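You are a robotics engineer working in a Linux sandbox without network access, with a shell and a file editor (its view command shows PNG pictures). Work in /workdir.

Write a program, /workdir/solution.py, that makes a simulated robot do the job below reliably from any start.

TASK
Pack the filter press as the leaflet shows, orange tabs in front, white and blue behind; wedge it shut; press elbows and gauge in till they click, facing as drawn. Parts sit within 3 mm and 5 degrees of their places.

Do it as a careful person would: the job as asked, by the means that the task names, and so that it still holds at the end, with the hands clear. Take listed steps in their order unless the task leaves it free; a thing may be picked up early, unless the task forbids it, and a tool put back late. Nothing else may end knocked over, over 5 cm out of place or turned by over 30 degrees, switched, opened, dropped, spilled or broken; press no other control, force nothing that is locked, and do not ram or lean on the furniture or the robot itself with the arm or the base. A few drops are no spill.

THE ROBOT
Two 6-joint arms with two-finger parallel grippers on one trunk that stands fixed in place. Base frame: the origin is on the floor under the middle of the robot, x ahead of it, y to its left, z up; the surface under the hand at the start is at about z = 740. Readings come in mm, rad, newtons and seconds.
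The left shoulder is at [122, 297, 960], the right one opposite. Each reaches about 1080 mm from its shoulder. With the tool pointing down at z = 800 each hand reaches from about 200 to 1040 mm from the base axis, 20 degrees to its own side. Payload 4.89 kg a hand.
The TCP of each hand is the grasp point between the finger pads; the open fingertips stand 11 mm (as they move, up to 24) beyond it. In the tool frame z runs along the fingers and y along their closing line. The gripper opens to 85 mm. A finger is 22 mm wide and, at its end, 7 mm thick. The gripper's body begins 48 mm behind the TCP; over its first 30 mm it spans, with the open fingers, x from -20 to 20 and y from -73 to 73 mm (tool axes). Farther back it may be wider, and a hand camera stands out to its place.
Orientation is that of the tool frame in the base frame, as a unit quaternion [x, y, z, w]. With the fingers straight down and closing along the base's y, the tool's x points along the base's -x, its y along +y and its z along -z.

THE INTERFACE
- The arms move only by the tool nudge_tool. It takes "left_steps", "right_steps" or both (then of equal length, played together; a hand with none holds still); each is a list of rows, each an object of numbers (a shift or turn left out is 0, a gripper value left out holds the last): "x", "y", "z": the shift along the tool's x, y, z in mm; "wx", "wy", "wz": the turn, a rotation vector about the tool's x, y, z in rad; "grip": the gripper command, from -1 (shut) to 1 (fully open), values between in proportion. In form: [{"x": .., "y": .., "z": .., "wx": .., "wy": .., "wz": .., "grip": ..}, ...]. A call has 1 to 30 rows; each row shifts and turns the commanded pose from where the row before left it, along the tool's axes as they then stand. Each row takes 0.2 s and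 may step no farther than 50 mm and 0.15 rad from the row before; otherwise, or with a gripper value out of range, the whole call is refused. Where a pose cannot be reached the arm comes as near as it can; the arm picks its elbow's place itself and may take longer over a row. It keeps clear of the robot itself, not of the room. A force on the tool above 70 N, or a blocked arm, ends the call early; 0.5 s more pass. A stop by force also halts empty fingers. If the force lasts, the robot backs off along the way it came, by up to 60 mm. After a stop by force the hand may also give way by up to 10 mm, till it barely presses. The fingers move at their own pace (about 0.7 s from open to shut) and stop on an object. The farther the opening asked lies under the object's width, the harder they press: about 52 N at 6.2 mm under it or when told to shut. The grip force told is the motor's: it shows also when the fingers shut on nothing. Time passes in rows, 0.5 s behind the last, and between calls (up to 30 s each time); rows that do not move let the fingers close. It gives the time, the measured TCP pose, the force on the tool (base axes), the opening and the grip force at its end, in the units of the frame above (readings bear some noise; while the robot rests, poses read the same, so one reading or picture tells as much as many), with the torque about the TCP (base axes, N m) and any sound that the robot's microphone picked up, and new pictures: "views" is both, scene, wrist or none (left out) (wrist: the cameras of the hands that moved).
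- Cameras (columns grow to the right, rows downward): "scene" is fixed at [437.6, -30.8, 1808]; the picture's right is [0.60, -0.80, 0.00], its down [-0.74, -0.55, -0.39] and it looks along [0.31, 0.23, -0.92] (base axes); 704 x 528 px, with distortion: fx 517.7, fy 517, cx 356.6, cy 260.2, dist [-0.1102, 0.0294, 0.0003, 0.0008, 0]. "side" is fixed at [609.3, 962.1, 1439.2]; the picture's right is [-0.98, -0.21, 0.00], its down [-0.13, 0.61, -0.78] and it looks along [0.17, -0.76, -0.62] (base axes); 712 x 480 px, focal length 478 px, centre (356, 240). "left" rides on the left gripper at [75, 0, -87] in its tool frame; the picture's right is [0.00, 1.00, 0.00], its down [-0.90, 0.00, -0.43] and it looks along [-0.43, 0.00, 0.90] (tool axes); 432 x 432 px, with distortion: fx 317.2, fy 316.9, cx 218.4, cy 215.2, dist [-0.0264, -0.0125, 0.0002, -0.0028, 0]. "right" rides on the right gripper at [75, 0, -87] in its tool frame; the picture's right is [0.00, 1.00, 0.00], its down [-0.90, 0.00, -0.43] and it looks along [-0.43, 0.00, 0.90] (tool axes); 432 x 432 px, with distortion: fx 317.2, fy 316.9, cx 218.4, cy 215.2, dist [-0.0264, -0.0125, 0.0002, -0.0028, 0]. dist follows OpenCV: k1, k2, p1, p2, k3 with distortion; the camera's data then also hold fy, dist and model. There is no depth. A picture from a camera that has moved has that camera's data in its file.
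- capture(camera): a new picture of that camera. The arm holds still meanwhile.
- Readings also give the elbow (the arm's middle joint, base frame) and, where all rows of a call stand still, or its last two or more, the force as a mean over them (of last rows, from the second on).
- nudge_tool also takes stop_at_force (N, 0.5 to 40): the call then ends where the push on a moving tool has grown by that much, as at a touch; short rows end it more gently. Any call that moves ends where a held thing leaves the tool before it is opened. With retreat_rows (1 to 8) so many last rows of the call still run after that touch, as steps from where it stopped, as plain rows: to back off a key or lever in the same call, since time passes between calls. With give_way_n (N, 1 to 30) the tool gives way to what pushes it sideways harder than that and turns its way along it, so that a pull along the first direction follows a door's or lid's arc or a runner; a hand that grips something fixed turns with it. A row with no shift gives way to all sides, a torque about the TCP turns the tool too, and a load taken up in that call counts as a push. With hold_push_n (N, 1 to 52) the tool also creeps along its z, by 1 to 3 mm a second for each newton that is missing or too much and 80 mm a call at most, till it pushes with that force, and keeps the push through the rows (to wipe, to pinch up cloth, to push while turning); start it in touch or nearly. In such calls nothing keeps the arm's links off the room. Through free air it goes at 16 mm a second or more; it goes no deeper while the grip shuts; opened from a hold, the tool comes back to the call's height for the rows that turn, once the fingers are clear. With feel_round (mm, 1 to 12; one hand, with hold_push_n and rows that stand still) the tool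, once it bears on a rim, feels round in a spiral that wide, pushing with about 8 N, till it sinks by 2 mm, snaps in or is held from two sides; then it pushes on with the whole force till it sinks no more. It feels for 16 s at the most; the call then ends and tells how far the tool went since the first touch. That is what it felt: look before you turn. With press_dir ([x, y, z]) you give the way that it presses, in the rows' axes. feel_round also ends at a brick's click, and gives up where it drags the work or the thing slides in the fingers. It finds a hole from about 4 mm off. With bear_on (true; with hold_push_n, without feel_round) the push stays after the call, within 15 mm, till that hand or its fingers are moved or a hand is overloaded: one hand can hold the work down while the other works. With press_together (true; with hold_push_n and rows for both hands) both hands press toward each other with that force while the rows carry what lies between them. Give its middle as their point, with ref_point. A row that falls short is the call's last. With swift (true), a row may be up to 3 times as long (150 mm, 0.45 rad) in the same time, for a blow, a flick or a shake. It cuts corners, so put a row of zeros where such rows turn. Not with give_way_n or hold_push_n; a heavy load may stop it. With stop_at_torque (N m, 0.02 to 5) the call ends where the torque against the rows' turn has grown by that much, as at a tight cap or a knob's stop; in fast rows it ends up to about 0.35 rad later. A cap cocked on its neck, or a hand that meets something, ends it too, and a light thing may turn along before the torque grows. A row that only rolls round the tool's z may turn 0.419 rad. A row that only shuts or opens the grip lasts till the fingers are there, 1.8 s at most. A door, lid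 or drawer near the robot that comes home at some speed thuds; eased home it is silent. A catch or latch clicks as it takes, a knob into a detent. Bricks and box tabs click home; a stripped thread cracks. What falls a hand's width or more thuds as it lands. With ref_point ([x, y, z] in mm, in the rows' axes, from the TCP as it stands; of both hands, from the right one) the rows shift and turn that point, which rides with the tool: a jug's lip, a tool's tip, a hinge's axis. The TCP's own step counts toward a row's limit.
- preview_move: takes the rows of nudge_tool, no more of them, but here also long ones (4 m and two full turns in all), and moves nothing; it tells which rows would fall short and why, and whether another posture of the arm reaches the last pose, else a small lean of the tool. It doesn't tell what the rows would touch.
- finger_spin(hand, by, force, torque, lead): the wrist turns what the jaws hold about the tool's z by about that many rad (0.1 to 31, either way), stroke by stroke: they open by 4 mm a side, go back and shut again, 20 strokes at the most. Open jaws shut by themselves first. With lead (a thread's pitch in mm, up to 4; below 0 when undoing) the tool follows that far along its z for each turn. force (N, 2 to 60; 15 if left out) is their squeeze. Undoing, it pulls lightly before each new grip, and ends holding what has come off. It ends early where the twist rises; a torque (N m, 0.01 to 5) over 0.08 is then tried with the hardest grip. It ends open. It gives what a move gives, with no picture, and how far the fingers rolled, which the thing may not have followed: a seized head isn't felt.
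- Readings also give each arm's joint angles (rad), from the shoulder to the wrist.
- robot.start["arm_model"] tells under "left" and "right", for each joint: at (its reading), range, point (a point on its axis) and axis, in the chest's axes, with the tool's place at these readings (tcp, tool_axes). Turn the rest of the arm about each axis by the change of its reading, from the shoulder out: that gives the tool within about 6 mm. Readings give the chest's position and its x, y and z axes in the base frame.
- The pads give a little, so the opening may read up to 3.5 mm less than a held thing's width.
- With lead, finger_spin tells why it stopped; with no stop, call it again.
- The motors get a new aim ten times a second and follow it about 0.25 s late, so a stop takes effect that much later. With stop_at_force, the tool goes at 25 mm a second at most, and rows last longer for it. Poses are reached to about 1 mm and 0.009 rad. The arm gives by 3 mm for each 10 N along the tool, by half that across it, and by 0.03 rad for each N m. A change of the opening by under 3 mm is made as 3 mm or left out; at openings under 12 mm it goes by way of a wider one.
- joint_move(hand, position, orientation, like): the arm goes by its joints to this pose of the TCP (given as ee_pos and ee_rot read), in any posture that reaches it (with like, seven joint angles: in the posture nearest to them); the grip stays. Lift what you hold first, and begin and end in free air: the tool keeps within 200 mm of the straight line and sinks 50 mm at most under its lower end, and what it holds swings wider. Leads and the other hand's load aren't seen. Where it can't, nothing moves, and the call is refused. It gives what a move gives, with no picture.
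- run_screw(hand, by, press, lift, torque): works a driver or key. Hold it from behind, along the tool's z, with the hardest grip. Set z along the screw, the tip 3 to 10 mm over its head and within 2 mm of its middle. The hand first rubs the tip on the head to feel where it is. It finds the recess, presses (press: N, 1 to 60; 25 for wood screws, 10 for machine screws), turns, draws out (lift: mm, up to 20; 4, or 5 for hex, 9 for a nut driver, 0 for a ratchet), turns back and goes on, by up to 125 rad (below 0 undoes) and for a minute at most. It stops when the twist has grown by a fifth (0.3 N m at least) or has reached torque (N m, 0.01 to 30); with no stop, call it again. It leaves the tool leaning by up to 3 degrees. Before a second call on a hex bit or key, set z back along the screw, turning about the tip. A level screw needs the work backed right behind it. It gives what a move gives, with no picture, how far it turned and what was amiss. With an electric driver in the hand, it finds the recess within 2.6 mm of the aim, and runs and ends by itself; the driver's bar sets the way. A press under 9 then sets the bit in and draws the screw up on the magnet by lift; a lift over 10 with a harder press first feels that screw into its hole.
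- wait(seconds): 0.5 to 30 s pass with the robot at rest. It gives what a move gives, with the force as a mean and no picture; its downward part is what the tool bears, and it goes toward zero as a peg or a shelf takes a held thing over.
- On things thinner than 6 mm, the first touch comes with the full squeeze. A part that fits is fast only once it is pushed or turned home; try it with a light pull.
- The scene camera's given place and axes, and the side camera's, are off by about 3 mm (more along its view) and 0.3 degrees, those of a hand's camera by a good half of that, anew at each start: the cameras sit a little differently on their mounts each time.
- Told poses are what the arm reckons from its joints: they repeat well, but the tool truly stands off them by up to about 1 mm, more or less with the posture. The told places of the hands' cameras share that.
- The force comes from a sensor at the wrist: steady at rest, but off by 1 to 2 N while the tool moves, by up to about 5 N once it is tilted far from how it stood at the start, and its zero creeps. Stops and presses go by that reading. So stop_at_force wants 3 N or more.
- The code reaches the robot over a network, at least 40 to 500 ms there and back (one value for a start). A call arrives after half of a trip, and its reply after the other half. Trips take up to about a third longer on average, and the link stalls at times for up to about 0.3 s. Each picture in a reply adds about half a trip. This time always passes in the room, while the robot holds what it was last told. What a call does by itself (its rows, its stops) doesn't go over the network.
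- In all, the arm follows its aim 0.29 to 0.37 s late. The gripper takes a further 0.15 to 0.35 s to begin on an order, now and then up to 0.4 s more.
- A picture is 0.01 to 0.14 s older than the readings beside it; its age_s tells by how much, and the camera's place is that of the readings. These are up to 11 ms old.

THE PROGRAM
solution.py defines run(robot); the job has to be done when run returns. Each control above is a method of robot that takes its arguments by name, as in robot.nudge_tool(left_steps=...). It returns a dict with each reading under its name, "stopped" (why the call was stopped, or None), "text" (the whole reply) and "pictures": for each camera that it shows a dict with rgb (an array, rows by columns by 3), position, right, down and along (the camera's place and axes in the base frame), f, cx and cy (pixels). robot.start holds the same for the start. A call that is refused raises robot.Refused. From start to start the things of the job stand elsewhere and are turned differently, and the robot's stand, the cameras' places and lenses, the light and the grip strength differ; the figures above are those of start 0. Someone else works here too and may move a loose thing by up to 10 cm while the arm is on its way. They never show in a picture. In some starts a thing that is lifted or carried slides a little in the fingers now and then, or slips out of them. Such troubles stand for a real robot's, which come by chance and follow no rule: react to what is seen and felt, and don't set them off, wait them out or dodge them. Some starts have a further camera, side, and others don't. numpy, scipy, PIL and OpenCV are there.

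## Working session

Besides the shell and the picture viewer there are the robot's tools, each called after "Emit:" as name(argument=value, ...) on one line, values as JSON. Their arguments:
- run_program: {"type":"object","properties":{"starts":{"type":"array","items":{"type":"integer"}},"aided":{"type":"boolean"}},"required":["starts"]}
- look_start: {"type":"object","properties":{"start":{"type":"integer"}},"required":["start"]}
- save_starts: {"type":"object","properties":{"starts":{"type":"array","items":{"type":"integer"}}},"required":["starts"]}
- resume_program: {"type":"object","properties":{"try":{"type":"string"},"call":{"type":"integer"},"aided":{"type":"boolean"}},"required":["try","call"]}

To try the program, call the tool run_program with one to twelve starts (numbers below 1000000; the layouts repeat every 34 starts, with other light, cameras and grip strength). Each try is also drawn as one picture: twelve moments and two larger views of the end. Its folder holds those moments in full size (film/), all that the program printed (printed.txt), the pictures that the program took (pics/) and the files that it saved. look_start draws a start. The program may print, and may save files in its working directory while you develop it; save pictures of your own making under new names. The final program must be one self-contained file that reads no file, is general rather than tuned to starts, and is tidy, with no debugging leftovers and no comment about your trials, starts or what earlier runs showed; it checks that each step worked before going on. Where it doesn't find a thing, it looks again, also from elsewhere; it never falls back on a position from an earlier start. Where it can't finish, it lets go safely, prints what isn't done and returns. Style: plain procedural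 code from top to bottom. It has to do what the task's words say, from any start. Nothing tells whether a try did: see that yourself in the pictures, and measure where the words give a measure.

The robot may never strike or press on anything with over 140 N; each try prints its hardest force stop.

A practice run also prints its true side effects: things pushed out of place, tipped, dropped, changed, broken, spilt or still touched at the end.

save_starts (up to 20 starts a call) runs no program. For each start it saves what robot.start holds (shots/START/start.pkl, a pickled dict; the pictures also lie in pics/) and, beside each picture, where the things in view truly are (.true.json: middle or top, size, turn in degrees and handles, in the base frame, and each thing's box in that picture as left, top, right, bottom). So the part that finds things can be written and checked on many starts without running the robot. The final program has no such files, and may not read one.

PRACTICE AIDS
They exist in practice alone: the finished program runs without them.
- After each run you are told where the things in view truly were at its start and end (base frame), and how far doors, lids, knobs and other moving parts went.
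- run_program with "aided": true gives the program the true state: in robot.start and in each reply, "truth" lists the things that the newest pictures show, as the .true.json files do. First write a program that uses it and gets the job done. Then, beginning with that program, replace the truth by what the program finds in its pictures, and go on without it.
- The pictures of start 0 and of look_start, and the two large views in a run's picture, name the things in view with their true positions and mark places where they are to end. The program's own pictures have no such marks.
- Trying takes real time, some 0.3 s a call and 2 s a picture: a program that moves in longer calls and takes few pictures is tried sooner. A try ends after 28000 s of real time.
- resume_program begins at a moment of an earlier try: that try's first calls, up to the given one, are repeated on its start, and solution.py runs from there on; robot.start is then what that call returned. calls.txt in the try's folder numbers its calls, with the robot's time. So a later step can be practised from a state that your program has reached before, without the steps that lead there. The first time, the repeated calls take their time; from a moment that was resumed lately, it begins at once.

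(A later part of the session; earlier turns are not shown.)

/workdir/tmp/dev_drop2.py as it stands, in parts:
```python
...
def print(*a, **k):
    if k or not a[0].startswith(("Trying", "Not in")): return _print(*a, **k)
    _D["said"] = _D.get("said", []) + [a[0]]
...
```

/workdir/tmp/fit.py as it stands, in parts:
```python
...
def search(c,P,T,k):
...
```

View /workdir/tmp/a.png

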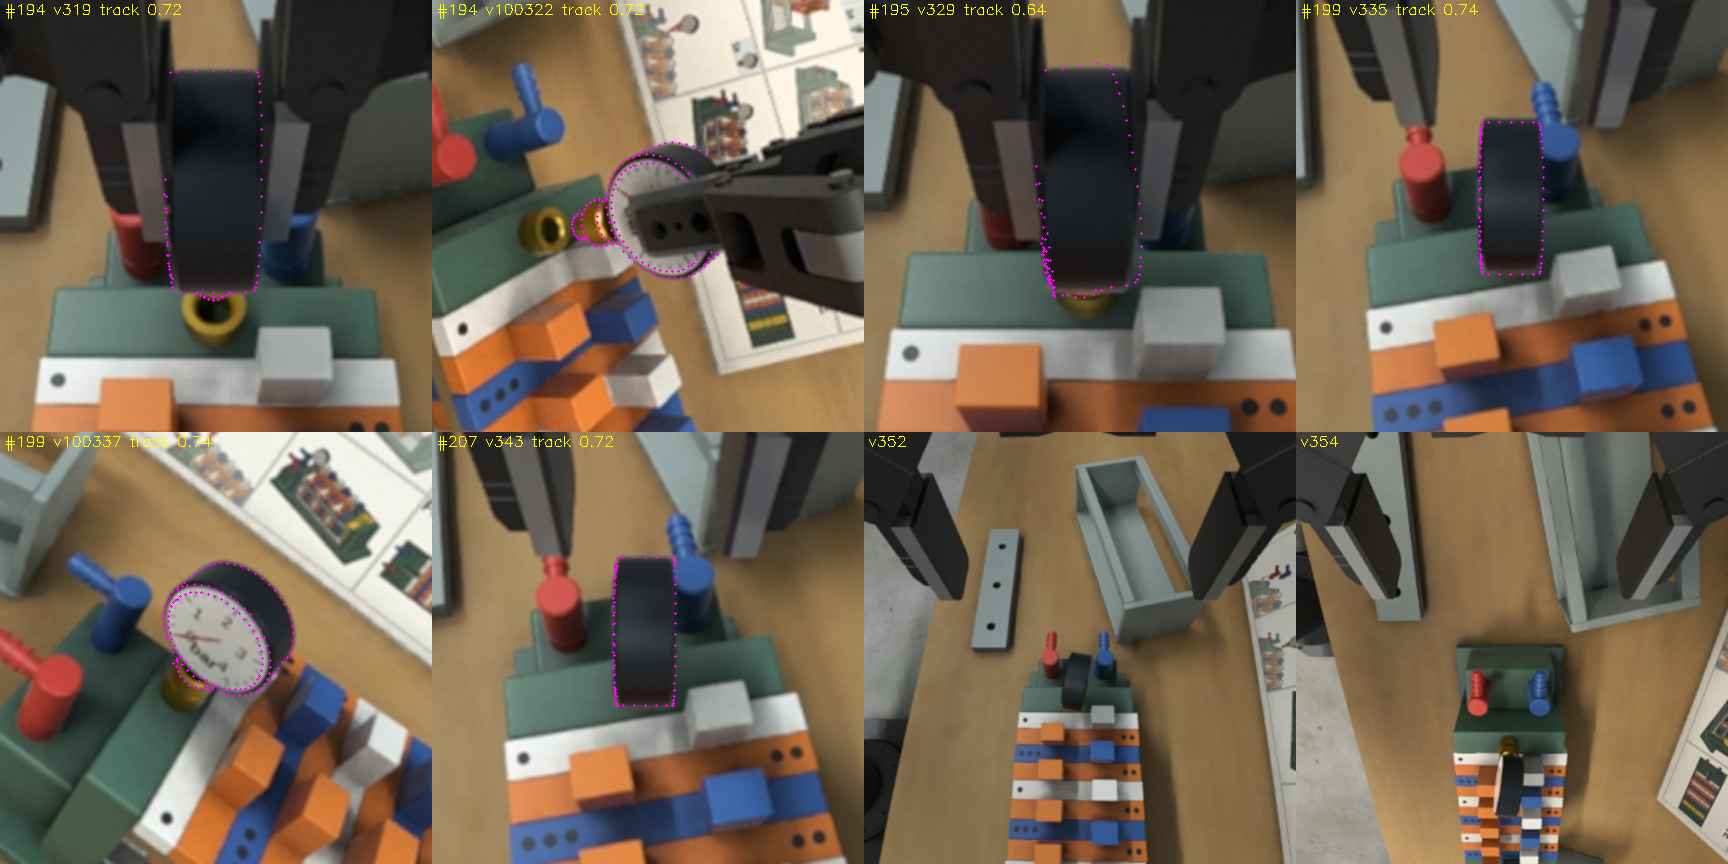

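```bash
cd /workdir; python3 - <<'E'
import glob,re
for f in sorted(glob.glob('runs/01[6-9]_*/log.txt')):
    L=open(f).read().split('\n')
    for i,l in enumerate(L):
        if 'turn_true' in l:
            kind=l.split('turn_true')[1].strip()
            t=next((x for x in L[i+1:i+6] if ' track ' in x),'')
            m=re.search(r'\] (0\.\d+)( moved \[(.*?)\] \[(.*?)\])?',t)
            turned=any(re.search(r'> (left|right) [2-5] ',x) for x in L[i+1:i+5])
            mis=next((x for x in L[i+1:i+80] if 'misfit' in x),'')
            fr=any('feel_round' in x for x in L[i-3:i])
            print(f[5:-8],kind,'FR' if fr else '  ',m and m.group(1),m and m.group(3),'|',m and m.group(4),'TURNED' if turned else '', '=>',mis.split('misfit')[-1][-45:])
E
```

```text
017_start17 right red elbow    0.73 -0.0, 0.2, 0.4 | 0.0, -0.1, -0.3  =>  elbow [-0.0, 0.0, 0.3] [0.0, 0.1, -0.3] True
017_start17 right blue elbow    0.77 0.1, -0.1, -0.0 | -0.0, 0.1, -0.7  => e elbow [0.1, 0.0, 0.7] [0.0, 0.0, -0.3] True
017_start17 right gauge    0.7 0.3, 0.2, -0.3 | -0.1, 0.0, 1.8  =>  gauge [0.1, 0.1, -0.2] [0.1, 0.0, -0.4] True
017_start19 right red elbow    0.72 0.0, -0.3, 0.1 | 0.1, 0.1, -1.5  => ow [-0.2, -0.0, -0.5] [-0.0, -0.0, -0.8] True
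017_start19 right blue elbow FR 0.07 -0.0, 0.0, 1.7 | -0.0, -0.0, -1.3  => elbow [-0.1, -0.1, -0.4] [0.0, 0.0, 0.7] True
017_start19 left gauge    0.75 0.1, -0.2, 0.2 | 0.1, -0.1, -0.6  => gauge [0.2, -0.2, -0.0] [0.2, 0.0, -0.1] True
017_start22 right red elbow    0.73 0.0, 0.1, -0.2 | -0.1, -0.1, -0.9  => bow [-0.3, 0.2, -0.7] [-0.0, -0.1, -2.0] True
017_start22 left blue elbow    0.73 -0.1, 0.1, 0.1 | -0.0, -0.0, -0.1  => elbow [-0.1, 0.0, -0.5] [0.1, 0.0, -0.5] True
017_start22 left gauge    0.69 0.1, 0.1, -0.7 | -0.2, -0.0, 0.6  => gauge [0.3, -0.2, -0.4] [0.2, 0.1, -0.5] True
017_start23 right red elbow    0.72 0.0, 0.1, -0.8 | -0.0, 0.0, 0.1  => lbow [-0.2, -0.1, -0.4] [0.1, -0.0, 0.4] True
017_start23 left blue elbow    0.59 -0.1, 0.0, -0.8 | 0.0, -0.0, 0.4  =>  elbow [0.0, -0.3, -0.0] [0.1, 0.1, 1.9] True
017_start23 left gauge    0.62 0.0, -0.2, -1.3 | 0.1, -0.0, -0.7  =>  gauge [0.2, 0.0, -1.2] [-0.0, 0.0, 0.2] True
017_start24 right red elbow    0.81 -0.0, 0.1, -0.1 | -0.1, 0.2, 0.6  => lbow [-0.2, -0.1, -0.3] [0.1, -0.0, 0.0] True
017_start24 left blue elbow FR 0.73 -0.2, 0.2, 0.1 | 0.0, -0.1, 0.3  => lbow [-0.2, 0.1, 0.1] [-0.0, -0.0, -0.5] True
017_start24 right gauge    0.71 -0.1, 0.0, -0.4 | -0.2, 0.0, -1.0  => uge [-0.2, -0.0, 0.4] [-0.0, -0.0, -0.4] True
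017_start25 right red elbow    0.72 -0.1, -0.1, -0.4 | 0.0, -0.1, 0.3  => lbow [-0.0, -0.1, -0.1] [0.1, 0.0, -0.3] True
017_start25 left blue elbow FR 0.7 -0.1, -0.1, 0.2 | -0.0, -0.0, -0.2  =>  elbow [0.0, -0.1, -0.0] [0.1, 0.0, 0.9] True
017_start25 right gauge    0.66 -0.0, 0.2, 0.0 | -0.1, -0.0, -0.8  => gauge [-0.1, 0.0, -0.4] [0.1, -0.1, 0.3] True
018_start26 right red elbow FR 0.8 0.3, -0.1, -0.9 | -0.0, 0.2, -0.6  => lbow [-0.2, 0.2, 1.0] [-0.1, -0.0, -0.8] True
018_start26 right blue elbow    0.68 0.1, -0.0, -0.1 | 0.0, 0.0, -0.0  => elbow [-0.2, 0.1, 0.2] [0.1, -0.0, -1.0] True
018_start26 left gauge    0.82 0.1, -0.2, 0.2 | 0.1, -0.1, -1.0  =>  gauge [0.1, 0.1, -1.0] [0.0, -0.0, 0.7] True
018_start28 right red elbow    0.75 1.2, -0.3, 1.5 | -0.0, 0.0, 0.2  => lbow [-0.3, -0.1, -0.9] [0.0, -0.1, 1.3] True
018_start28 right blue elbow    0.69 -0.1, 0.1, -0.3 | -0.0, -0.0, 2.6 TURNED => bow [-0.3, 0.4, -0.5] [-0.1, -0.0, -3.1] True
018_start28 left gauge    0.73 0.1, 0.1, -0.2 | -0.1, 0.0, 0.9  =>  gauge [0.0, 0.0, -0.0] [0.1, 0.0, -2.4] True
018_start29 left red elbow    0.84 -0.1, 0.0, 1.0 | 0.0, -0.0, -1.3  => bow [-0.2, -0.1, 0.4] [-0.0, -0.0, -1.3] True
018_start29 right blue elbow FR 0.66 0.0, 0.2, -0.1 | -0.0, 0.2, 0.9  => elbow [-0.2, -0.0, 0.1] [0.2, -0.0, 0.1] True
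018_start29 right gauge    0.67 -0.1, 0.3, -0.4 | -0.1, 0.1, -0.7  => uge [-0.1, -0.1, -0.1] [0.1, -0.0, -0.0] True
018_start31 left red elbow    0.79 0.0, -0.0, -0.3 | -0.1, 0.2, -0.3  => elbow [0.2, -0.2, -0.3] [-0.1, 0.3, 0.9] True
018_start31 left blue elbow    0.68 0.1, -0.1, -1.6 | 0.0, 0.1, -0.2  =>  elbow [-0.1, -0.0, 0.3] [0.1, 0.1, 0.8] True
018_start31 left gauge    0.72 -0.1, 0.4, 0.0 | -0.2, -0.0, -1.2  => ge [-0.2, -0.1, -0.0] [-0.0, -0.1, -0.0] True
018_start33 right red elbow FR 0.66 -0.0, -0.3, 0.3 | 0.1, -0.2, -2.0  =>  elbow [-0.2, 0.0, 0.0] [0.0, 0.0, -0.6] True
018_start33 right blue elbow    0.64 1.1, -0.5, 0.7 | 0.0, -0.1, -0.9  => elbow [-0.1, 0.0, 0.2] [0.1, -0.1, -1.3] True
018_start33 left gauge    0.72 0.1, -0.1, 0.1 | 0.1, -0.0, -1.1  => gauge [-0.1, 0.1, 0.0] [0.3, -0.0, -0.1] True
019_start102 right red elbow FR 0.78 -0.1, -0.1, 0.3 | -0.0, -0.1, 0.1  => lbow [0.1, -0.0, -0.4] [-0.1, 0.2, -0.4] True
019_start102 right blue elbow    0.71 -0.0, 0.1, 0.4 | 0.0, -0.1, 0.1  => lbow [0.1, -0.1, -0.6] [-0.0, 0.1, -0.3] True
019_start102 right gauge    0.7 0.0, 0.2, 0.5 | -0.2, 0.0, 0.9  =>  gauge [0.6, 0.1, 0.8] [0.0, 0.1, -0.6] True
019_start105 right red elbow    0.74 0.1, -0.4, -0.1 | 0.1, 0.1, -1.5  => elbow [0.0, -0.0, 0.1] [-0.0, 0.1, -0.1] True
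019_start105 right blue elbow    0.7 0.0, -0.0, -0.2 | 0.0, 0.2, -0.3  => e elbow [0.0, -0.1, 0.0] [0.1, 0.1, 1.1] True
019_start105 right gauge    0.68 -0.2, 0.2, -0.4 | -0.1, 0.0, -1.0  => auge [-0.1, -0.1, -0.4] [0.2, -0.1, 0.6] True
019_start108 left red elbow    0.79 0.1, 0.1, 0.4 | -0.0, -0.0, -0.1  => elbow [-0.1, -0.0, 0.7] [0.0, 0.1, -0.5] True
019_start108 left blue elbow    0.73 0.1, 0.1, -0.2 | 0.0, 0.0, 0.9  =>  elbow [-0.0, -0.1, 0.8] [0.0, 0.1, 0.3] True
019_start108 right gauge    0.76 0.1, 0.3, -1.0 | -0.2, 0.1, 1.8  =>  gauge [0.1, -0.1, -0.3] [0.1, 0.0, 0.3] True
019_start111 right red elbow    0.71 0.0, 0.1, 0.1 | 0.0, 0.0, -0.0  => elbow [-0.1, 0.2, -0.0] [0.1, 0.1, -1.2] True
019_start111 left blue elbow FR 0.68 -0.1, -0.0, -0.4 | -0.0, -0.0, -0.0  => elbow [-0.0, -0.0, 0.0] [0.1, 0.1, -0.1] True
019_start111 right gauge    0.72 0.1, -0.1, -0.2 | 0.3, -0.1, 0.9  => gauge [-0.2, -0.0, 0.0] [0.2, -0.0, 0.1] True
019_start114 right red elbow    0.73 -0.1, -0.3, -0.1 | 0.0, 0.0, -0.3  =>  elbow [0.0, -0.0, 0.2] [0.1, -0.0, 0.0] True
019_start114 right blue elbow    0.62 1.5, -0.2, 1.7 | 0.0, 0.0, 1.1  => elbow [-0.2, -0.1, 0.0] [0.0, -0.0, 0.1] True
019_start114 right gauge    0.66 -0.1, 0.1, -0.0 | 0.0, 0.0, -0.4  =>  gauge [-0.2, 0.1, 0.7] [0.2, 0.1, -0.4] True
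019_start117 left red elbow FR 0.82 -0.0, 0.0, -0.2 | -0.1, -0.0, 0.1  => bow [-0.4, -0.0, -0.1] [0.0, -0.0, -1.4] True
019_start117 left blue elbow FR 0.66 -0.1, 0.0, -0.1 | -0.0, -0.0, 0.2  => elbow [-0.0, -0.1, 0.3] [0.1, 0.0, -0.7] True
019_start117 left gauge    0.73 -0.1, 0.0, 0.2 | -0.0, -0.0, 0.7  => gauge [0.2, -0.4, -0.4] [0.3, 0.0, -0.7] True
019_start120 right red elbow    0.5 -0.0, -0.0, 0.0 | -0.0, -0.1, -0.3  =>  elbow [-0.0, -0.2, 0.1] [0.1, 0.1, 1.9] True
019_start120 right blue elbow    0.48 -0.0, -0.4, -0.0 | 0.1, -0.0, 0.6  =>  elbow [-0.1, -0.1, 0.3] [0.1, 0.1, 0.9] True
019_start120 right gauge    0.74 1.6, 0.7, 0.6 | -0.1, 0.0, -1.6  => auge [-0.2, -0.2, 0.2] [-0.1, -0.1, 0.1] True
019_start123 left red elbow    0.79 -0.2, 0.0, 0.2 | -0.0, -0.1, 0.1  => bow [-0.1, -0.0, 0.1] [-0.0, -0.0, -0.2] True
019_start123 left blue elbow    0.71 0.0, 0.1, 0.2 | -0.0, 0.0, -0.0  => elbow [-0.2, -0.1, 0.4] [0.1, -0.0, 0.6] True
019_start123 right gauge    0.66 -0.1, 0.1, -0.3 | 0.0, 0.0, 1.0  => gauge [0.0, -0.0, -0.5] [0.2, -0.0, 0.9] True
019_start126 right red elbow FR 0.77 -0.0, 0.1, -0.1 | -0.1, -0.0, -0.0  => lbow [-0.2, 0.0, -0.4] [0.0, -0.1, -1.0] True
019_start126 left blue elbow FR 0.72 -0.0, -0.0, 0.6 | 0.0, -0.1, -1.3  => lbow [-0.2, 0.0, -0.2] [-0.0, 0.1, -0.4] True
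019_start126 right gauge FR 0.64 1.1, -1.8, 1.2 | 0.2, -0.0, 10.2 TURNED => uge [0.1, -0.5, -0.3] [0.2, -0.1, -10.1] True
019_start129 left red elbow    0.56 0.0, 0.0, -0.1 | -0.0, 0.0, 0.1  => lbow [-0.1, 0.1, -0.3] [-0.0, 0.2, -1.2] True
019_start129 right blue elbow FR 0.48 -0.0, 0.1, -0.2 | -0.0, -0.0, 0.9  => elbow [-0.0, 0.3, 0.0] [-0.0, 0.2, -2.6] True
019_start129 right gauge    0.74 -0.0, 0.1, -0.1 | -0.1, 0.0, -0.1  => uge [-0.0, -0.2, -0.3] [0.1, -0.2, -0.9] True
019_start132 left red elbow    0.75 -0.1, 0.1, -0.1 | -0.0, 0.0, -1.0  => lbow [-0.0, -0.0, 0.2] [-0.1, 0.1, -0.5] True
019_start132 left blue elbow    0.7 0.0, -0.0, 0.6 | 0.0, -0.1, 0.7  => elbow [-0.0, -0.0, 0.4] [0.1, -0.0, 0.4] True
019_start132 left gauge    0.77 0.1, -0.3, 0.4 | 0.1, 0.0, -1.1  =>  gauge [0.1, -0.2, 0.4] [0.2, 0.0, -0.6] True
019_start135 right red elbow    0.69 -0.0, 0.2, 0.2 | -0.0, -0.1, 0.0  => elbow [-0.1, 0.1, -0.2] [0.1, 0.0, -0.9] True
019_start135 right blue elbow FR 0.63 -1.2, -0.3, -0.5 | -0.0, 0.0, 1.2  => bow [-0.1, 0.1, -0.4] [-0.0, -0.0, -1.5] True
019_start135 left gauge    0.72 0.0, 0.1, -0.1 | -0.1, 0.0, 0.3  =>  gauge [0.1, -0.0, 0.1] [0.1, 0.0, -1.0] True
```

```bash
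cd /workdir; python3 - <<'E'
import glob,re
import numpy as np
rows=[]
for f in sorted(glob.glob('runs/01[0-9]_*/log.txt')):
    L=open(f).read().split('\n')
    for i,l in enumerate(L):
        if re.search(r'press_in (left|right)',l):
            kind=l.split('press_in')[1].strip()
            j=next((k for k in range(i+1,min(i+140,len(L))) if 'misfit' in L[k] or 'press_in' in L[k] or '!!' in L[k]),None)
            if j is None or 'misfit' not in L[j]: continue
            m=re.findall(r'\[([^\[\]]*)\]',L[j])
            try: yaw=float(m[-1].split(',')[2])
            except Exception as e: continue
            fr=any('feel_round' in x for x in L[i:j])
            rows.append((f[5:-8],kind,fr,yaw,L[i][:6],L[j][-60:]))
print(len(rows))
for k in ('elbow','gauge'):
    y=np.array([r[3] for r in rows if k in r[1]]); print(k,len(y),np.percentile(abs(y),[50,80,90,95,99]))
for r in rows:
    if abs(r[3])>1.9: print(r)
E
cat src/p5_planning.py | sed -n 1,140p
```

```text
147
elbow 99 [0.6   1.2   1.6   2.24  6.704]
gauge 48 [0.4   0.9   1.35  2.26  6.481]
('012_start5', 'right red elbow', True, -6.7, '[ 56  ', '     misfit red elbow [0.0, 1.1, 0.6] [-0.2, 0.2, -6.7] True')
('012_start6', 'left red elbow', True, -5.8, '[ 51  ', '    misfit red elbow [-0.0, 0.9, 0.7] [-0.2, 0.1, -5.8] True')
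('012_start6', 'left red elbow', True, 2.2, '[123  ', '    misfit red elbow [-0.1, -0.3, 0.5] [0.0, -0.1, 2.2] True')
('013_start32', 'left gauge', False, -2.0, '[310  ', '3c]     misfit gauge [0.2, -0.4, 0.5] [0.1, -0.1, -2.0] True')
('016_start22', 'left gauge', False, -2.4, '[1064 ', '46c]     misfit gauge [0.1, -0.3, 0.2] [0.1, 0.0, -2.4] True')
('016_start23', 'left red elbow', True, -6.9, '[1270 ', '     misfit red elbow [0.1, 1.0, 0.8] [-0.1, 0.2, -6.9] True')
('017_start22', 'right red elbow', False, -2.0, '[247  ', '  misfit red elbow [-0.3, 0.2, -0.7] [-0.0, -0.1, -2.0] True')
('018_start28', 'right blue elbow', False, -3.1, '[437  ', ' misfit blue elbow [-0.3, 0.4, -0.5] [-0.1, -0.0, -3.1] True')
('018_start28', 'left gauge', False, -2.4, '[501  ', '68c]     misfit gauge [0.0, 0.0, -0.0] [0.1, 0.0, -2.4] True')
('019_start126', 'right gauge', True, -10.1, '[316  ', ']     misfit gauge [0.1, -0.5, -0.3] [0.2, -0.1, -10.1] True')
('019_start129', 'right blue elbow', True, -2.6, '[280  ', '   misfit blue elbow [-0.0, 0.3, 0.0] [-0.0, 0.2, -2.6] True')
# ---------------------------------------------------------------- planning

def grip_sites(kind):
    """Where to take a part: point, closing line, way in, width, tilts, depths, side steps, cost, fit to seat it."""
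    tilts = range(-45, 46, 15)
    if kind in PLATES:
        _, thickness, tab = PLATES[kind]
        around, sides = range(-180, 180, 15), (1, -1)
        faces = [(tab, 110), *((side * y, 88) for side in sides for y in (24, 44))]
        faces += [(side * y, z) for side in sides for y, z in ((30, 62), (28, 34), (8, 30)) if kind != "wedge"]
        return [((0, tab, 107), Y, -Z, 18, range(-90, 91, 10), (8, 5, 2), (0, 4, 8), 0, True),
                ((0, 0, 55), Y, X, 70, around, (5, 2), (0, 10), 0.5, False),
                *(((0, y, 60), Z, X, 70, around, (5, 2), (0,), 1, False) for y in (-16, -4, 4, 16)),
                *(((0, y, z), X, -Z, thickness, around, (10, 5), (0,), 1.5, False) for y, z in faces),
                *(((0, side * 48, 90.25), Z, X, 9.5, around, (5, 2), (0,), 2, False) for side in sides)]
    rolled = [turn(Z, roll + side)[:3, :3] for roll in (0, 8.5, -8.5, 20, -20) for side in (0, 180)]
    sites = [((0, 0, 3), roll @ X, roll @ Y, 17, tilts, (6.5, 4.5, 3), (0, 3, 6), 0, False) for roll in rolled]
    if kind == "gauge":
        rims = [turn(Y, swing)[:3, :3] @ roll for swing in (0, 30, -30, 55, -55) for roll in rolled[:2]]
        return sites + [((0, 0, 35), Y, -Z, 16.4, tilts, (6, 0), (0,), 0, True),
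                        *(((0, 0, 35), rim @ X, rim @ Y, 43.4, tilts, (6, 3), (0, 5), 1, False) for rim in rims)]
    return sites + [((0, 0, 20), Y, -Z, 16.8, tilts, (8, 6, 4), (0,), 0, True),
                    *(((0, 0, 9), Z, roll @ Y, 35.3, tilts, (6, 3), (0, 5), 1, False) for roll in rolled[:6])]


@functools.cache
def grasps_of(kind):
    """All ways to hold a part: the tool's pose in the part's frame, with width, opening and cost."""
    shape, grasps = shape_of(kind), []
    for point, closing, inward, width, tilts, depths, asides, cost, seats in grip_sites(kind):
        fingers = gripper(None, width + 4)["shape"]["hull"]
        fingers = fingers[fingers[:, 2] > -65]
        for tilt, deep, aside in itertools.product(tilts, depths, {side * step for step in asides for side in (1, -1)}):
            pose = pointing(inward, closing, point) @ turn(Y, tilt) @ shift((aside, 0, deep - fingertip(width)))
            if depth(shape, carry(pose, fingers)).min() > 0.8:
                price = cost + 0.25 * (depths[0] - deep) + 0.07 * abs(aside)
                grasps += [dict(pose=pose @ turn(Z, flip), width=width, opening=min(85, width + spare), seats=seats,
                                berth=WIDE_BERTH, cost=price + (13 - spare) * 0.15)
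                           for flip in (0, 180) for spare in (13, 7)]
    return grasps


def rise_of(kind):
    """How far a part is lifted, and from how high it is let down."""
    return 110 if kind in PLATES else 45


def reachable(hand, kind, pose, grasps, slack=1.0):
    """Those grasps that a hand reaches with the part in this pose, each with its cost there."""
    holds = np.array([grasp["pose"] for grasp in grasps])
    tools = pose @ holds
    lean = np.degrees(np.arccos(np.clip(-tools[:, 2, 2], -1, 1)))
    tips = np.array([[(x, y * (grasp["width"] / 2 + 7), fingertip(grasp["width"]), 1) for x in (-8, 8) for y in (-1, 1)]
                     for grasp in grasps])
    keep = np.flatnonzero((lean < 62) & ((tips * tools[:, None, 2]).sum(2).min(1) > state["table"] + 1))
    if len(keep) == 0:
        return []
    tools = tools[keep]
    stages = tools, tools @ BACK, shift(Z * rise_of(kind)) @ tools
    joints, reached, _ = zip(*(solve_arm(hand, poses) for poses in stages))
    bend = np.min(joints, axis=0)[:, 2]
    reached = np.all(reached, axis=0) & (bend > 0.22 + 0.14 * slack)
    stretch = np.clip(0.7 - bend, 0, 1) + np.clip(abs(joints[0][:, 5]) - 2.6, 0, 1)
    costs = (lean[keep] / 28) ** 2 + 2 * stretch + 0.08 * abs(joints[0][:, 5])
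    for who, failed in state["failures"]:
        costs += (who == hand) * np.clip(2 - norm((holds[keep] - failed)[:, :3] * (2, 2, 2, 0.07), axis=(1, 2)), 0, 2)
    return [(grasps[i]["cost"] + cost, grasps[i]) for i, cost, fine in zip(keep, costs, reached) if fine]


def room_to_come(hand, part, pose, grasp):
    """How far the open hand stays from other things on its way to and from a part in this pose."""
    backed = [pose @ grasp["pose"] @ shift(BACK[:3, 3] * share) for share in (0, 0.25, 0.6, 1)]
    return clearance(hand, backed, grasp["opening"], others(part), berth=grasp["berth"]).min()


def has_room(hand, part, pose, grasp, slack=1.0):
    """Whether the hand can come, close, lift, lower, open and leave with the part in this pose."""
    lifted = [shift(Z * share * rise_of(part["kind"])) @ pose @ grasp["pose"] for share in (0, 0.3, 1)]
    return (room_to_come(hand, part, pose, grasp) > slack
            and clearance(hand, lifted, grasp["width"], others(part), berth=grasp["berth"]).min() > slack)


def way_out(hand, part, grasp):
    """Poses of the tool that lift a part out from between other things, found by a random tree if it cannot go
    straight up; or None."""
    tool, things, random = part["pose"] @ grasp["pose"], others(part), state["random"]
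    load = carry(inv(grasp["pose"]), np.vstack([part["shape"]["hull"], part["shape"]["skin"][:, 0]]))
    probes = carry(inv(grasp["pose"]), part["shape"]["middle"] + 0.4 * size_of(part) * np.array([X, Y, Z, -X, -Y, -Z]))
    room = functools.partial(clearance, hand, width=grasp["width"], things=things, load=load, berth=grasp["berth"])
    at_start = min(room([tool])[0], 0)

    def marks(poses):
        return (probes @ poses[:, :3, :3].transpose(0, 2, 1) + poses[:, None, :3, 3]).reshape(len(poses), -1) / 6 ** 0.5

    def free(poses):
        wanted = np.minimum(at_start - 0.5 + 0.1 * norm(marks(poses) - marks(tool[None]), axis=1), 1)
        reached = solve_arm(hand, poses)[1]
        if reached.any():
            reached[reached] = room(poses[reached]) > wanted[reached]
        return reached

    top = carry(tool, load)[:, 2].min() + rise_of(part["kind"])
    nodes, parents, fresh = tool[None], [None], [0]
    for _ in range(70):
        for index in sorted(fresh, key=lambda index: -nodes[index, 2, 3])[:3]:
            path = steps(nodes[index], shift(Z * max(top - carry(nodes[index], load)[:, 2].min(), 5)) @ nodes[index], 5)
            if free(np.array(path[:3])).all() and free(np.array(path)).all():
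                while index:
                    path, index = [nodes[index], *path], parents[index]
                return path
        targets = np.array([shift(sway[:3] * 40 + Z * 50) @ turn(sway[3:], 30, middle(part)) @ tool
                            for sway in random.normal(size=(60, 6)) * random.uniform(0.2, 1.3, (60, 1))])
        nearest = cdist(marks(targets), marks(nodes)).argmin(1)
        grown = np.array([steps(nodes[index], target, 4, 3)[0] for index, target in zip(nearest, targets)])
        fine = free(grown)
        fresh = range(len(nodes), len(nodes) + fine.sum())
        nodes, parents = np.concatenate([nodes, grown[fine]]), parents + list(nearest[fine])
    return None


def seating_grasps(hand, part, goal):
    """The best few grasps with which a hand can seat a part."""
    options = reachable(hand, part["kind"], goal, [grasp for grasp in grasps_of(part["kind"]) if grasp["seats"]])
    options = (option for option in ranked(options) if has_room(hand, part, goal, option[1]))
    return list(itertools.islice(options, 24))


def can_place(hand, part, pose, grasp, slack):
    return bool(reachable(hand, part["kind"], pose, [grasp], slack)) and has_room(hand, part, pose, grasp, slack)


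def hands_fit(giver, taker, slack=1.5):
    """Whether one hand can take a part from the other with these grasps, and the other can leave."""
    if not -0.7 < giver["pose"][:3, 2] @ taker["pose"][:3, 2] < 0.7:
        return False
    for still, moving in ((giver, taker), (taker, giver)):
        hull = gripper(None, moving["opening"])["shape"]["hull"]
        for share in (0, 0.3, 0.65):
            points = carry(inv(still["pose"]) @ moving["pose"] @ shift(BACK[:3, 3] * share), hull)
            if (depth(gripper(None, still["width"])["shape"], points) - berths(hull, WIDE_BERTH)).min() < slack:
```

```bash
cd /workdir; grep -n "red elbow\|track stand" runs/019_start120/log.txt | cut -c1-210 | sed -n '1,8p;30,80p'
```

```text
10:[  3    13s    9c]  #6 seek red elbow [v3] 0.85  -> [907.3, 493.7, 748.4] yaw 11.6 z [0.2, -0.98, -0.0]
100:[ 17    55s   16c]  inspect red elbow
101:[ 17    55s   16c]   look pts 195.71 [red elbow]
104:[ 19    59s   17c]   #65 seek red elbow [v19] 0.9 moved [-2.8, 0.4, 7.8] [-0.3, -0.4, 0.0] -> [906.2, 485.4, 748.4] yaw 11.1 z [0.19, -0.98, 0.0]
105:[ 19    59s   17c]   look pts 195.71 [red elbow] [v19]
108:[ 21    65s   17c]   #66 agreement red elbow [v19,v21] 0.9 [906.0, 485.4, 748.3] yaw 10.9 z [0.19, -0.98, 0.0]
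181:[ 47   136s   26c]   #80 track stand [v47] 0.68 moved [-0.9, -0.2, -0.0] [0.0, 0.0, 0.3] -> [716.0, 93.1, 739.9] yaw -160.1 z [-0.0, 0.0, 1.0]
193:[ 53   151s   26c]   #84 track stand [v53] 0.73 moved [0.9, 0.5, -0.0] [-0.0, -0.0, -0.1] -> [715.3, 92.4, 739.9] yaw -160.3 z [-0.0, 0.0, 1.0]
546:[209   573s   40c]   #179 track stand [v209] 0.82 moved [-0.1, -0.2, 0.1] [0.0, 0.0, 0.3] -> [716.5, 92.4, 739.9] yaw -160.3 z [-0.0, 0.0, 1.0]
568:[218   598s   41c]   #184 track stand [v218] 0.75 moved [1.0, -0.0, -0.1] [-0.0, -0.0, -0.2] -> [715.6, 92.1, 739.8] yaw -160.5 z [-0.0, 0.0, 1.0]
579:[224   613s   42c]   #187 track stand [v224] 0.83 moved [-0.3, -0.2, -0.0] [0.0, -0.0, 0.0] -> [715.8, 92.3, 739.8] yaw -160.5 z [-0.0, 0.0, 1.0]
600:[233   639s   43c]   #191 track stand [v233] 0.75 moved [-0.5, 0.2, 0.0] [-0.0, 0.0, -0.0] -> [716.3, 92.3, 739.8] yaw -160.5 z [-0.0, 0.0, 1.0]
611:[238   652s   43c]   #195 track stand [v238] 0.86 moved [0.2, -0.3, 0.1] [0.0, 0.0, 0.1] -> [716.1, 92.5, 740.0] yaw -160.4 z [-0.0, 0.0, 1.0]
615:[238   652s   43c] install red elbow [-137,-26,71]
616:[238   652s   43c]  pick_to_seat [red elbow] [836.4, 162.9, 811.0] yaw -160.4 z [-0.0, 0.0, 1.0]
617:[238   652s   44c]   = [left,red elbow,grasp(w17 o30 c0.4)]
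618:[238   652s   44c]  take left red elbow grasp(w17 o30 c0.4)
622:[241   664s   45c]   #197 track red elbow [v241] 0.9 moved [0.0, -0.0, -0.2] [-0.1, 0.0, -0.1] -> [905.9, 485.6, 748.3] yaw 10.9 z [0.19, -0.98, 0.01]
623:[241   664s   45c]   close_on left red elbow grasp(w17 o30 c0.4)
627:[244   670s   45c]   way_out left red elbow grasp(w17 o30 c0.4)
631:[246   673s   45c]   #198 track red elbow [v246] 0.86 moved [-0.1, -0.3, -0.2] [-3.3, 0.1, -0.1] -> [906.3, 486.2, 793.1] yaw 11.0 z [0.18, -0.98, 0.06]
632:[246   673s   45c]  regrasp left red elbow
633:[246   673s   45c]   hand_over left red elbow gen
639:[251   687s   45c]    #199 track red elbow [v250,v251] 0.84 moved [0.3, 0.5, 0.3] [-0.0, 0.5, -0.0] -> [816.6, -11.4, 859.8] yaw -37.2 z [-0.67, -0.4, 0.62]
640:[251   687s   45c]    close_on right red elbow grasp(w16.8 o29.8 c0.0)
648:[258   699s   46c]    #200 track red elbow [v257,v258] 0.79 moved [0.4, 0.5, 0.6] [2.4, -1.2, -0.2] -> [816.6, -11.8, 860.9] yaw -38.3 z [-0.69, -0.42, 0.59]
650:[258   699s   46c]  press_in right red elbow
654:[261   712s   46c]   look pts 204.49 [red elbow] [v261]
658:[263   717s   47c]   #201 track red elbow [v261,v100263] 0.7 moved [-1.0, 0.2, -0.8] [0.6, -0.3, 0.3] -> [838.2, 162.9, 835.7] yaw -160.2 z [0.0, 0.01, 1.0]
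662:[266   726s   47c]   turn_true right red elbow
664:[267   726s   47c]    #202 track red elbow [v267] 0.5 moved [-0.0, -0.0, 0.0] [-0.0, -0.1, -0.3] -> [837.0, 163.2, 812.8] yaw -160.5 z [-0.01, -0.0, 1.0]
669:[271   738s   47c]  check red elbow
672:[273   738s   48c]   #203 track stand [v272] 0.83 moved [-0.4, 0.7, 0.0] [-0.0, 0.0, 0.1] -> [716.7, 92.0, 740.0] yaw -160.2 z [-0.0, 0.0, 1.0]
675:[273   738s   48c]   #205 track red elbow [v272,v100273] 0.89 moved [-0.0, -0.2, 0.1] [0.1, 0.1, 1.9] -> [836.9, 162.7, 811.1] yaw -158.4 z [-0.0, 0.0, 1.0]
677:[273   738s   48c]     misfit red elbow [-0.0, -0.2, 0.1] [0.1, 0.1, 1.9] True
737:[309   841s   53c]   #212 track stand [v307] 0.8 moved [0.4, -0.4, -0.0] [0.0, -0.0, -0.1] -> [716.2, 92.2, 740.0] yaw -160.3 z [-0.0, 0.0, 1.0]
783:[333   912s   61c]   #219 track stand [v333] 0.83 moved [-0.2, -0.2, -0.0] [0.0, -0.0, -0.0] -> [716.3, 92.5, 740.0] yaw -160.3 z [-0.0, 0.0, 1.0]
806:[348   957s   62c]   #222 track stand [v345] 0.83 moved [-0.3, 0.2, -0.0] [0.0, -0.0, 0.0] -> [716.6, 92.4, 739.9] yaw -160.3 z [-0.0, 0.0, 1.0]
814:[348   957s   63c]   #225 track stand [v348] 0.78 moved [0.0, 0.6, -0.0] [0.0, 0.0, 0.2] -> [716.8, 91.9, 739.9] yaw -160.1 z [-0.0, 0.0, 1.0]
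820:[348   957s   64c]   #228 track stand [v348] 0.78 moved [-0.0, 0.1, -0.0] [0.0, 0.0, 0.0] -> [716.8, 91.8, 739.9] yaw -160.1 z [-0.0, 0.0, 1.0]
826:[348   957s   65c]   #231 track stand [v348] 0.78 moved [-0.0, -0.0, -0.0] [0.0, 0.0, 0.0] -> [716.8, 91.8, 739.9] yaw -160.1 z [-0.0, 0.0, 1.0]
832:[348   957s   65c]   #234 track stand [v348] 0.78 moved [-0.0, -0.0, -0.0] [0.0, 0.0, -0.0] -> [716.8, 91.8, 739.9] yaw -160.1 z [-0.0, 0.0, 1.0]
838:[348   957s   66c]   #237 track stand [v348] 0.78 moved [0.0, 0.0, -0.0] [0.0, 0.0, 0.0] -> [716.8, 91.8, 739.9] yaw -160.1 z [-0.0, 0.0, 1.0]
844:[348   957s   67c]   #240 track stand [v348] 0.78 moved [0.0, -0.0, -0.0] [0.0, 0.0, -0.0] -> [716.8, 91.8, 739.9] yaw -160.1 z [-0.0, 0.0, 1.0]
850:[348   957s   68c]   #243 track stand [v348] 0.78 moved [-0.0, -0.1, 0.0] [0.0, 0.0, -0.0] -> [716.9, 91.9, 739.9] yaw -160.1 z [-0.0, 0.0, 1.0]
856:[350   966s   69c]   #246 track stand [v348] 0.78 moved [0.0, 0.0, 0.0] [0.0, 0.0, -0.0] -> [716.8, 91.9, 739.9] yaw -160.1 z [-0.0, 0.0, 1.0]
863:[350   966s   69c]   #249 track stand [v350] 0.84 moved [0.9, -1.0, -0.0] [-0.0, -0.0, -0.2] -> [715.6, 92.5, 739.9] yaw -160.3 z [-0.0, 0.0, 1.0]
869:[350   966s   69c]   #252 track stand [v350] 0.85 moved [0.1, -0.1, -0.0] [-0.0, -0.0, 0.0] -> [715.5, 92.5, 739.9] yaw -160.3 z [-0.0, 0.0, 1.0]
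875:[350   966s   69c]   #255 track stand [v350] 0.85 moved [0.0, 0.0, -0.0] [-0.0, -0.0, -0.0] -> [715.5, 92.5, 739.9] yaw -160.3 z [-0.0, 0.0, 1.0]
881:[350   966s   70c]   #258 track stand [v350] 0.85 moved [0.0, -0.1, -0.0] [-0.0, -0.0, 0.0] -> [715.5, 92.6, 739.8] yaw -160.3 z [-0.0, 0.0, 1.0]
887:[350   966s   70c]   #261 track stand [v350] 0.85 moved [0.0, -0.0, 0.0] [-0.0, -0.0, -0.0] -> [715.4, 92.6, 739.8] yaw -160.3 z [-0.0, 0.0, 1.0]
893:[350   966s   70c]   #264 track stand [v350] 0.85 moved [-0.0, 0.0, -0.0] [-0.0, -0.0, 0.0] -> [715.4, 92.6, 739.8] yaw -160.3 z [-0.0, 0.0, 1.0]
898:[350   966s   70c]  check red elbow
899:[350   966s   70c]   look pts 204.49 [red elbow] [v350]
902:[352   972s   71c]   #267 track stand [v350] 0.85 moved [-0.0, 0.1, -0.0] [-0.0, -0.0, -0.0] -> [715.5, 92.5, 739.8] yaw -160.3 z [0.0, 0.0, 1.0]
905:[352   972s   71c]   #269 track red elbow [v350,v100352] 0.86 moved [-0.0, -0.1, 0.1] [-0.0, 0.1, 0.4] -> [835.8, 163.2, 811.0] yaw -158.0 z [-0.0, -0.0, 1.0]
907:[352   972s   71c]     misfit red elbow [-0.1, -0.4, 0.2] [0.1, 0.2, 2.3] True
912:[354   979s   72c]   #270 track stand [v352] 0.78 moved [-0.5, 0.4, -0.1] [0.0, 0.0, 0.0] -> [716.1, 92.3, 739.7] yaw -160.3 z [-0.0, 0.0, 1.0]
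920:[355   979s   73c]   #273 track stand [v355] 0.78 moved [0.0, 0.1, -0.1] [0.0, 0.0, 0.0] -> [716.1, 92.2, 739.6] yaw -160.2 z [-0.0, 0.0, 1.0]
```

```bash
cd /workdir; cp -r src tmp/src_019; grep -n '"last"\|last=' src/*.py tmp/*.py | cut -c1-160; sed -n 140,300p src/p5_planning.py
```

```text
src/p3_motion.py:206:    part.update(last=middle(part), pose=None, on=None)
src/p4_looking.py:332:    first = [(np.minimum(part["last"], (np.inf, np.inf, state["table"] + 50)), 110)] if "last" in part else []
src/p9_main.py:86:        lost = [thing for thing in world if thing["pose"] is None and "last" in thing]
tmp/dev_drop.py:33:        if part: part["seat"] = ("x",); part.pop("last", None)
tmp/dev_drop2.py:33:        if part: part["seat"] = ("x",); part.pop("last", None)
tmp/exp_hand.py:34:    pickle.dump(dict(pic=pic,r={k:v for k,v in r.items() if k!='pictures'},last={k:v for k,v in S['r'].items() if k!='pictures'}),open(name+'
tmp/exp_pack.py:34:    pickle.dump(dict(pic=pic,r={k:v for k,v in r.items() if k!='pictures'},last={k:v for k,v in S['r'].items() if k!='pictures'}),open(name+'
tmp/lib.py:34:    pickle.dump(dict(pic=pic,r={k:v for k,v in r.items() if k!='pictures'},last={k:v for k,v in S['r'].items() if k!='pictures'}),open(name+'.pkl'
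            if (depth(gripper(None, still["width"])["shape"], points) - berths(hull, WIDE_BERTH)).min() < slack:
                return False
    return True


def free_spots(part):
    """Spots of bare table, best first: far from things and from the table's edges, near both arms and the stand."""
    bare = state["top"].copy()
    for thing in others(part):
        local = carry(inv(thing["pose"]), CELLS + Z * middle(thing)[2])
        bare &= ((local < thing["shape"]["low"]) | (local > thing["shape"]["high"])).any(2)
    room, inland = (cv2.distanceTransform(np.uint8(cells), cv2.DIST_L2, 5) * CELL for cells in (bare, state["top"]))
    far = arm_lengths().max(0)
    detour = norm((CELLS - carry(state["stand"]["pose"], SEATS[-1][1]))[..., :2], axis=2)
    merit = np.minimum(room, 70) + 0.6 * np.minimum(inland, 180) - 0.3 * np.maximum(far - 760, 0) - 0.15 * detour
    merit[room < 35] = -np.inf
    spots = []
    while len(spots) < 14 and np.isfinite(merit.max()):
        spots.append(CELLS.reshape(-1, 3)[merit.argmax()] + Z * state["table"])
        merit[norm((CELLS - spots[-1])[..., :2], axis=2) < 60] = -np.inf
    return spots[state["detours"] % 8:] + spots[:state["detours"] % 8]


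def meeting_pose(hand, part, giver, taker):
    """A pose of the part, best low over bare table, in which this hand can give it to the other; or None."""
    ours, theirs = giver["pose"][:3, 2], taker["pose"][:3, 2]
    upright = inv(pointing(-unit(ours + theirs), unit(ours - theirs), part["shape"]["middle"]))
    across = unit((state["arms"][OTHER[hand]]["points"][0] - state["arms"][hand]["points"][0]) * (1, 1, 0))
    spots = free_spots(part) + [middle(state["stand"]) * (1, 1, 0) + Z * state["table"]]
    leans = [(abs(yaw) + abs(lean), turn(Z, yaw) @ pointing(Z, across, (0, 0, 0)) @ turn(Y, lean) @ upright)
             for yaw in (0, 20, -20, 40, -40) for lean in (0, 20, -20, 40, -40)]
    options = [(index * 10 + cost + height / 2, shift(spot + Z * height) @ pose)
               for index, spot in enumerate(spots) for height in (80, 120, 160, 200, 260) for cost, pose in leans]
    poses = np.array([pose for _, pose in ranked(options)])
    for who, grasp in ((hand, giver), (OTHER[hand], taker)):
        for back in (np.eye(4), BACK):
            if len(poses):
                joints, reached, _ = solve_arm(who, poses @ grasp["pose"] @ back)
                poses = poses[reached & (joints[:, 2] > 0.55) & (abs(joints[:, 5]) < 2.75)]
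    things, load = others(part), carry(inv(giver["pose"]), part["shape"]["hull"])
    for pose in poses[:300]:
        ours, theirs = pose @ giver["pose"], pose @ taker["pose"]
        if (clearance(hand, [ours, ours @ BACK], 40, things, load, theirs).min() > 15
                and clearance(OTHER[hand], [theirs, theirs @ BACK], 40, things, None, ours).min() > 15):
            return pose
    return None


def taking_grasps(giver, options, slacks=(2.5,)):
    """Those of the grasps, each with its cost, that go with the giver's."""
    return (option for slack in slacks for option in options if hands_fit(giver, option[1], slack))


def picks(parts):
    """All ways to pick up one of the parts, best first."""
    options = [(cost, hand, part, grasp) for part in parts for hand in HANDS
               for cost, grasp in reachable(hand, part["kind"], part["pose"], grasps_of(part["kind"]))]
    return ranked(options)


def pick_to_seat(parts, goal):
    """Hand, part and grasp of the best pick that leads to the seat, at once or through the other hand; or None."""
    options, plans = picks(parts), []
    for cost, hand, part, grasp in options:
        if plans and cost > ranked(plans)[0][0] - 0.1:
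            break
        if grasp["seats"]:
            there = reachable(hand, part["kind"], goal, [grasp])
            if there and has_room(hand, part, part["pose"], grasp) and has_room(hand, part, goal, grasp):
                plans.append((cost + there[0][0] - grasp["cost"], hand, part, grasp))
    if not plans:
        seating = {hand: seating_grasps(OTHER[hand], parts[0], goal) for hand in HANDS}
        for cost, hand, part, grasp in options:
            if not seating[hand] or plans and cost + seating[hand][0][0] > ranked(plans)[0][0]:
                continue
            taker = has_room(hand, part, part["pose"], grasp) and next(taking_grasps(grasp, seating[hand]), None)
            better = taker and (not plans or cost + taker[0] < plans[-1][0])
            if better and meeting_pose(hand, part, grasp, taker[1]) is not None:
                plans.append((cost + taker[0], hand, part, grasp))
    return ranked(plans)[0][1:] if plans else None


def resting_places(hand, part, grasps, slack):
    """Where the hand can put the part down, best first: a rack (None for bare table), the pose and the grasp."""
    slots = [(rack, [rack["pose"] @ shift((x, 0, 0)) @ turn(Z, yaw) for yaw in (0, 180)])
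             for rack in others() if rack["kind"] in RACKS and part["kind"] in PLATES for x in rack_slots(rack["kind"])]
    spots = [(None, [shift(spot) @ turn(Z, yaw) @ rest for rest in rests(part["kind"]) for yaw in range(0, 360, 30)])
             for spot in free_spots(part)]
    for rack, poses in slots + spots:
        options = [(ranked(reachable(hand, part["kind"], shift(Z * 2) @ pose, grasps, slack)), pose) for pose in poses]
        for _, there, pose in ranked((there[0][0], there, pose) for there, pose in options if there)[:4]:
            hull = carry(pose, part["shape"]["hull"]) + Z * 12
            if gaps(hull, np.zeros(len(hull)), others(part, rack)).min() > 8:
                fitting = (grasp for _, grasp in there[:40] if has_room(hand, part, shift(Z * 2) @ pose, grasp, slack))
                yield from ((rack, pose, grasp) for grasp in itertools.islice(fitting, 1))


def best_rest(hand, part, grasps, goal, slack):
    """The first resting place from which the part can go on to its seat; or None."""
    for rack, pose, grasp in itertools.islice(resting_places(hand, part, grasps, slack), 30):
        now, part["pose"] = part["pose"], pose
        onward = pick_to_seat([part], goal)
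        part["pose"] = now
        if onward:
            return rack, pose, grasp
    return None


def pick_to_rest(parts, goal):
    """Hand, part and grasp of a pick that leads to a better resting place, else of the best pick; or None."""
    options = [(hand, part, grasp) for _, hand, part, grasp in picks(parts)
               if has_room(hand, part, part["pose"], grasp)]
    for hand in dict.fromkeys(option[0] for option in options):
        part = next(part for who, part, _ in options if who == hand)
        rest = best_rest(hand, part, [grasp for who, one, grasp in options if who == hand and one is part], goal, 1.5)
        if rest:
            return hand, part, rest[2]
    return options[0] if options else None


def pinches(part, grasp):
    """Whether both pads bear flat on the part in this grasp, and nothing else of the hand touches it."""
    skin = part["shape"]["skin"] @ grasp["pose"][:3, :3]
    x, y, z = (skin[:, 0] - grasp["pose"][:3, 3] @ grasp["pose"][:3, :3]).T
    borne = (abs(x) < 9) & (abs(z - fingertip(grasp["width"]) + 18) < 16) & (abs(abs(y) - grasp["width"] / 2) < 1)
    hull = carry(grasp["pose"], gripper(None, grasp["width"] + 4)["shape"]["hull"])
    contacts = min((borne & (side * skin[:, 1, 1] > 0.95)).sum() for side in (1, -1))
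    return contacts >= 2 and depth(part["shape"], hull).min() > 0.8


def tight_pick(part):
    """For a part in a narrow place: a pick whose grasp is varied between the pads until the hand fits; or None."""
    def rated(hand, grasp):
        return -room_to_come(hand, part, part["pose"], grasp), hand, grasp

    def varied(grasp, sway):
        tip = Z * fingertip(grasp["width"])
        return dict(grasp, pose=grasp["pose"] @ shift(sway[:3] * (2.5, 0, 2)) @ turn(Y, 6 * sway[3], tip), seats=False)

    options = ranked(rated(hand, dict(grasp, berth=CLOSE_BERTH)) for _, hand, _, grasp in picks([part])
                     if grasp["opening"] < grasp["width"] + 10)
    results = []
    for option in options[:60:3]:
        for sway in state["random"].normal(size=(60, 4)):
            _, hand, grasp = option
            grasp = varied(grasp, sway)
            if option[0] > -3 and pinches(part, grasp) and reachable(hand, part["kind"], part["pose"], [grasp]):
                option = ranked([option, rated(hand, grasp)])[0]
        results.append(option)
    for squeeze, hand, grasp in ranked(results)[:4]:
        if squeeze < -0.8 and way_out(hand, part, grasp):
            return hand, part, grasp
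    return None
```

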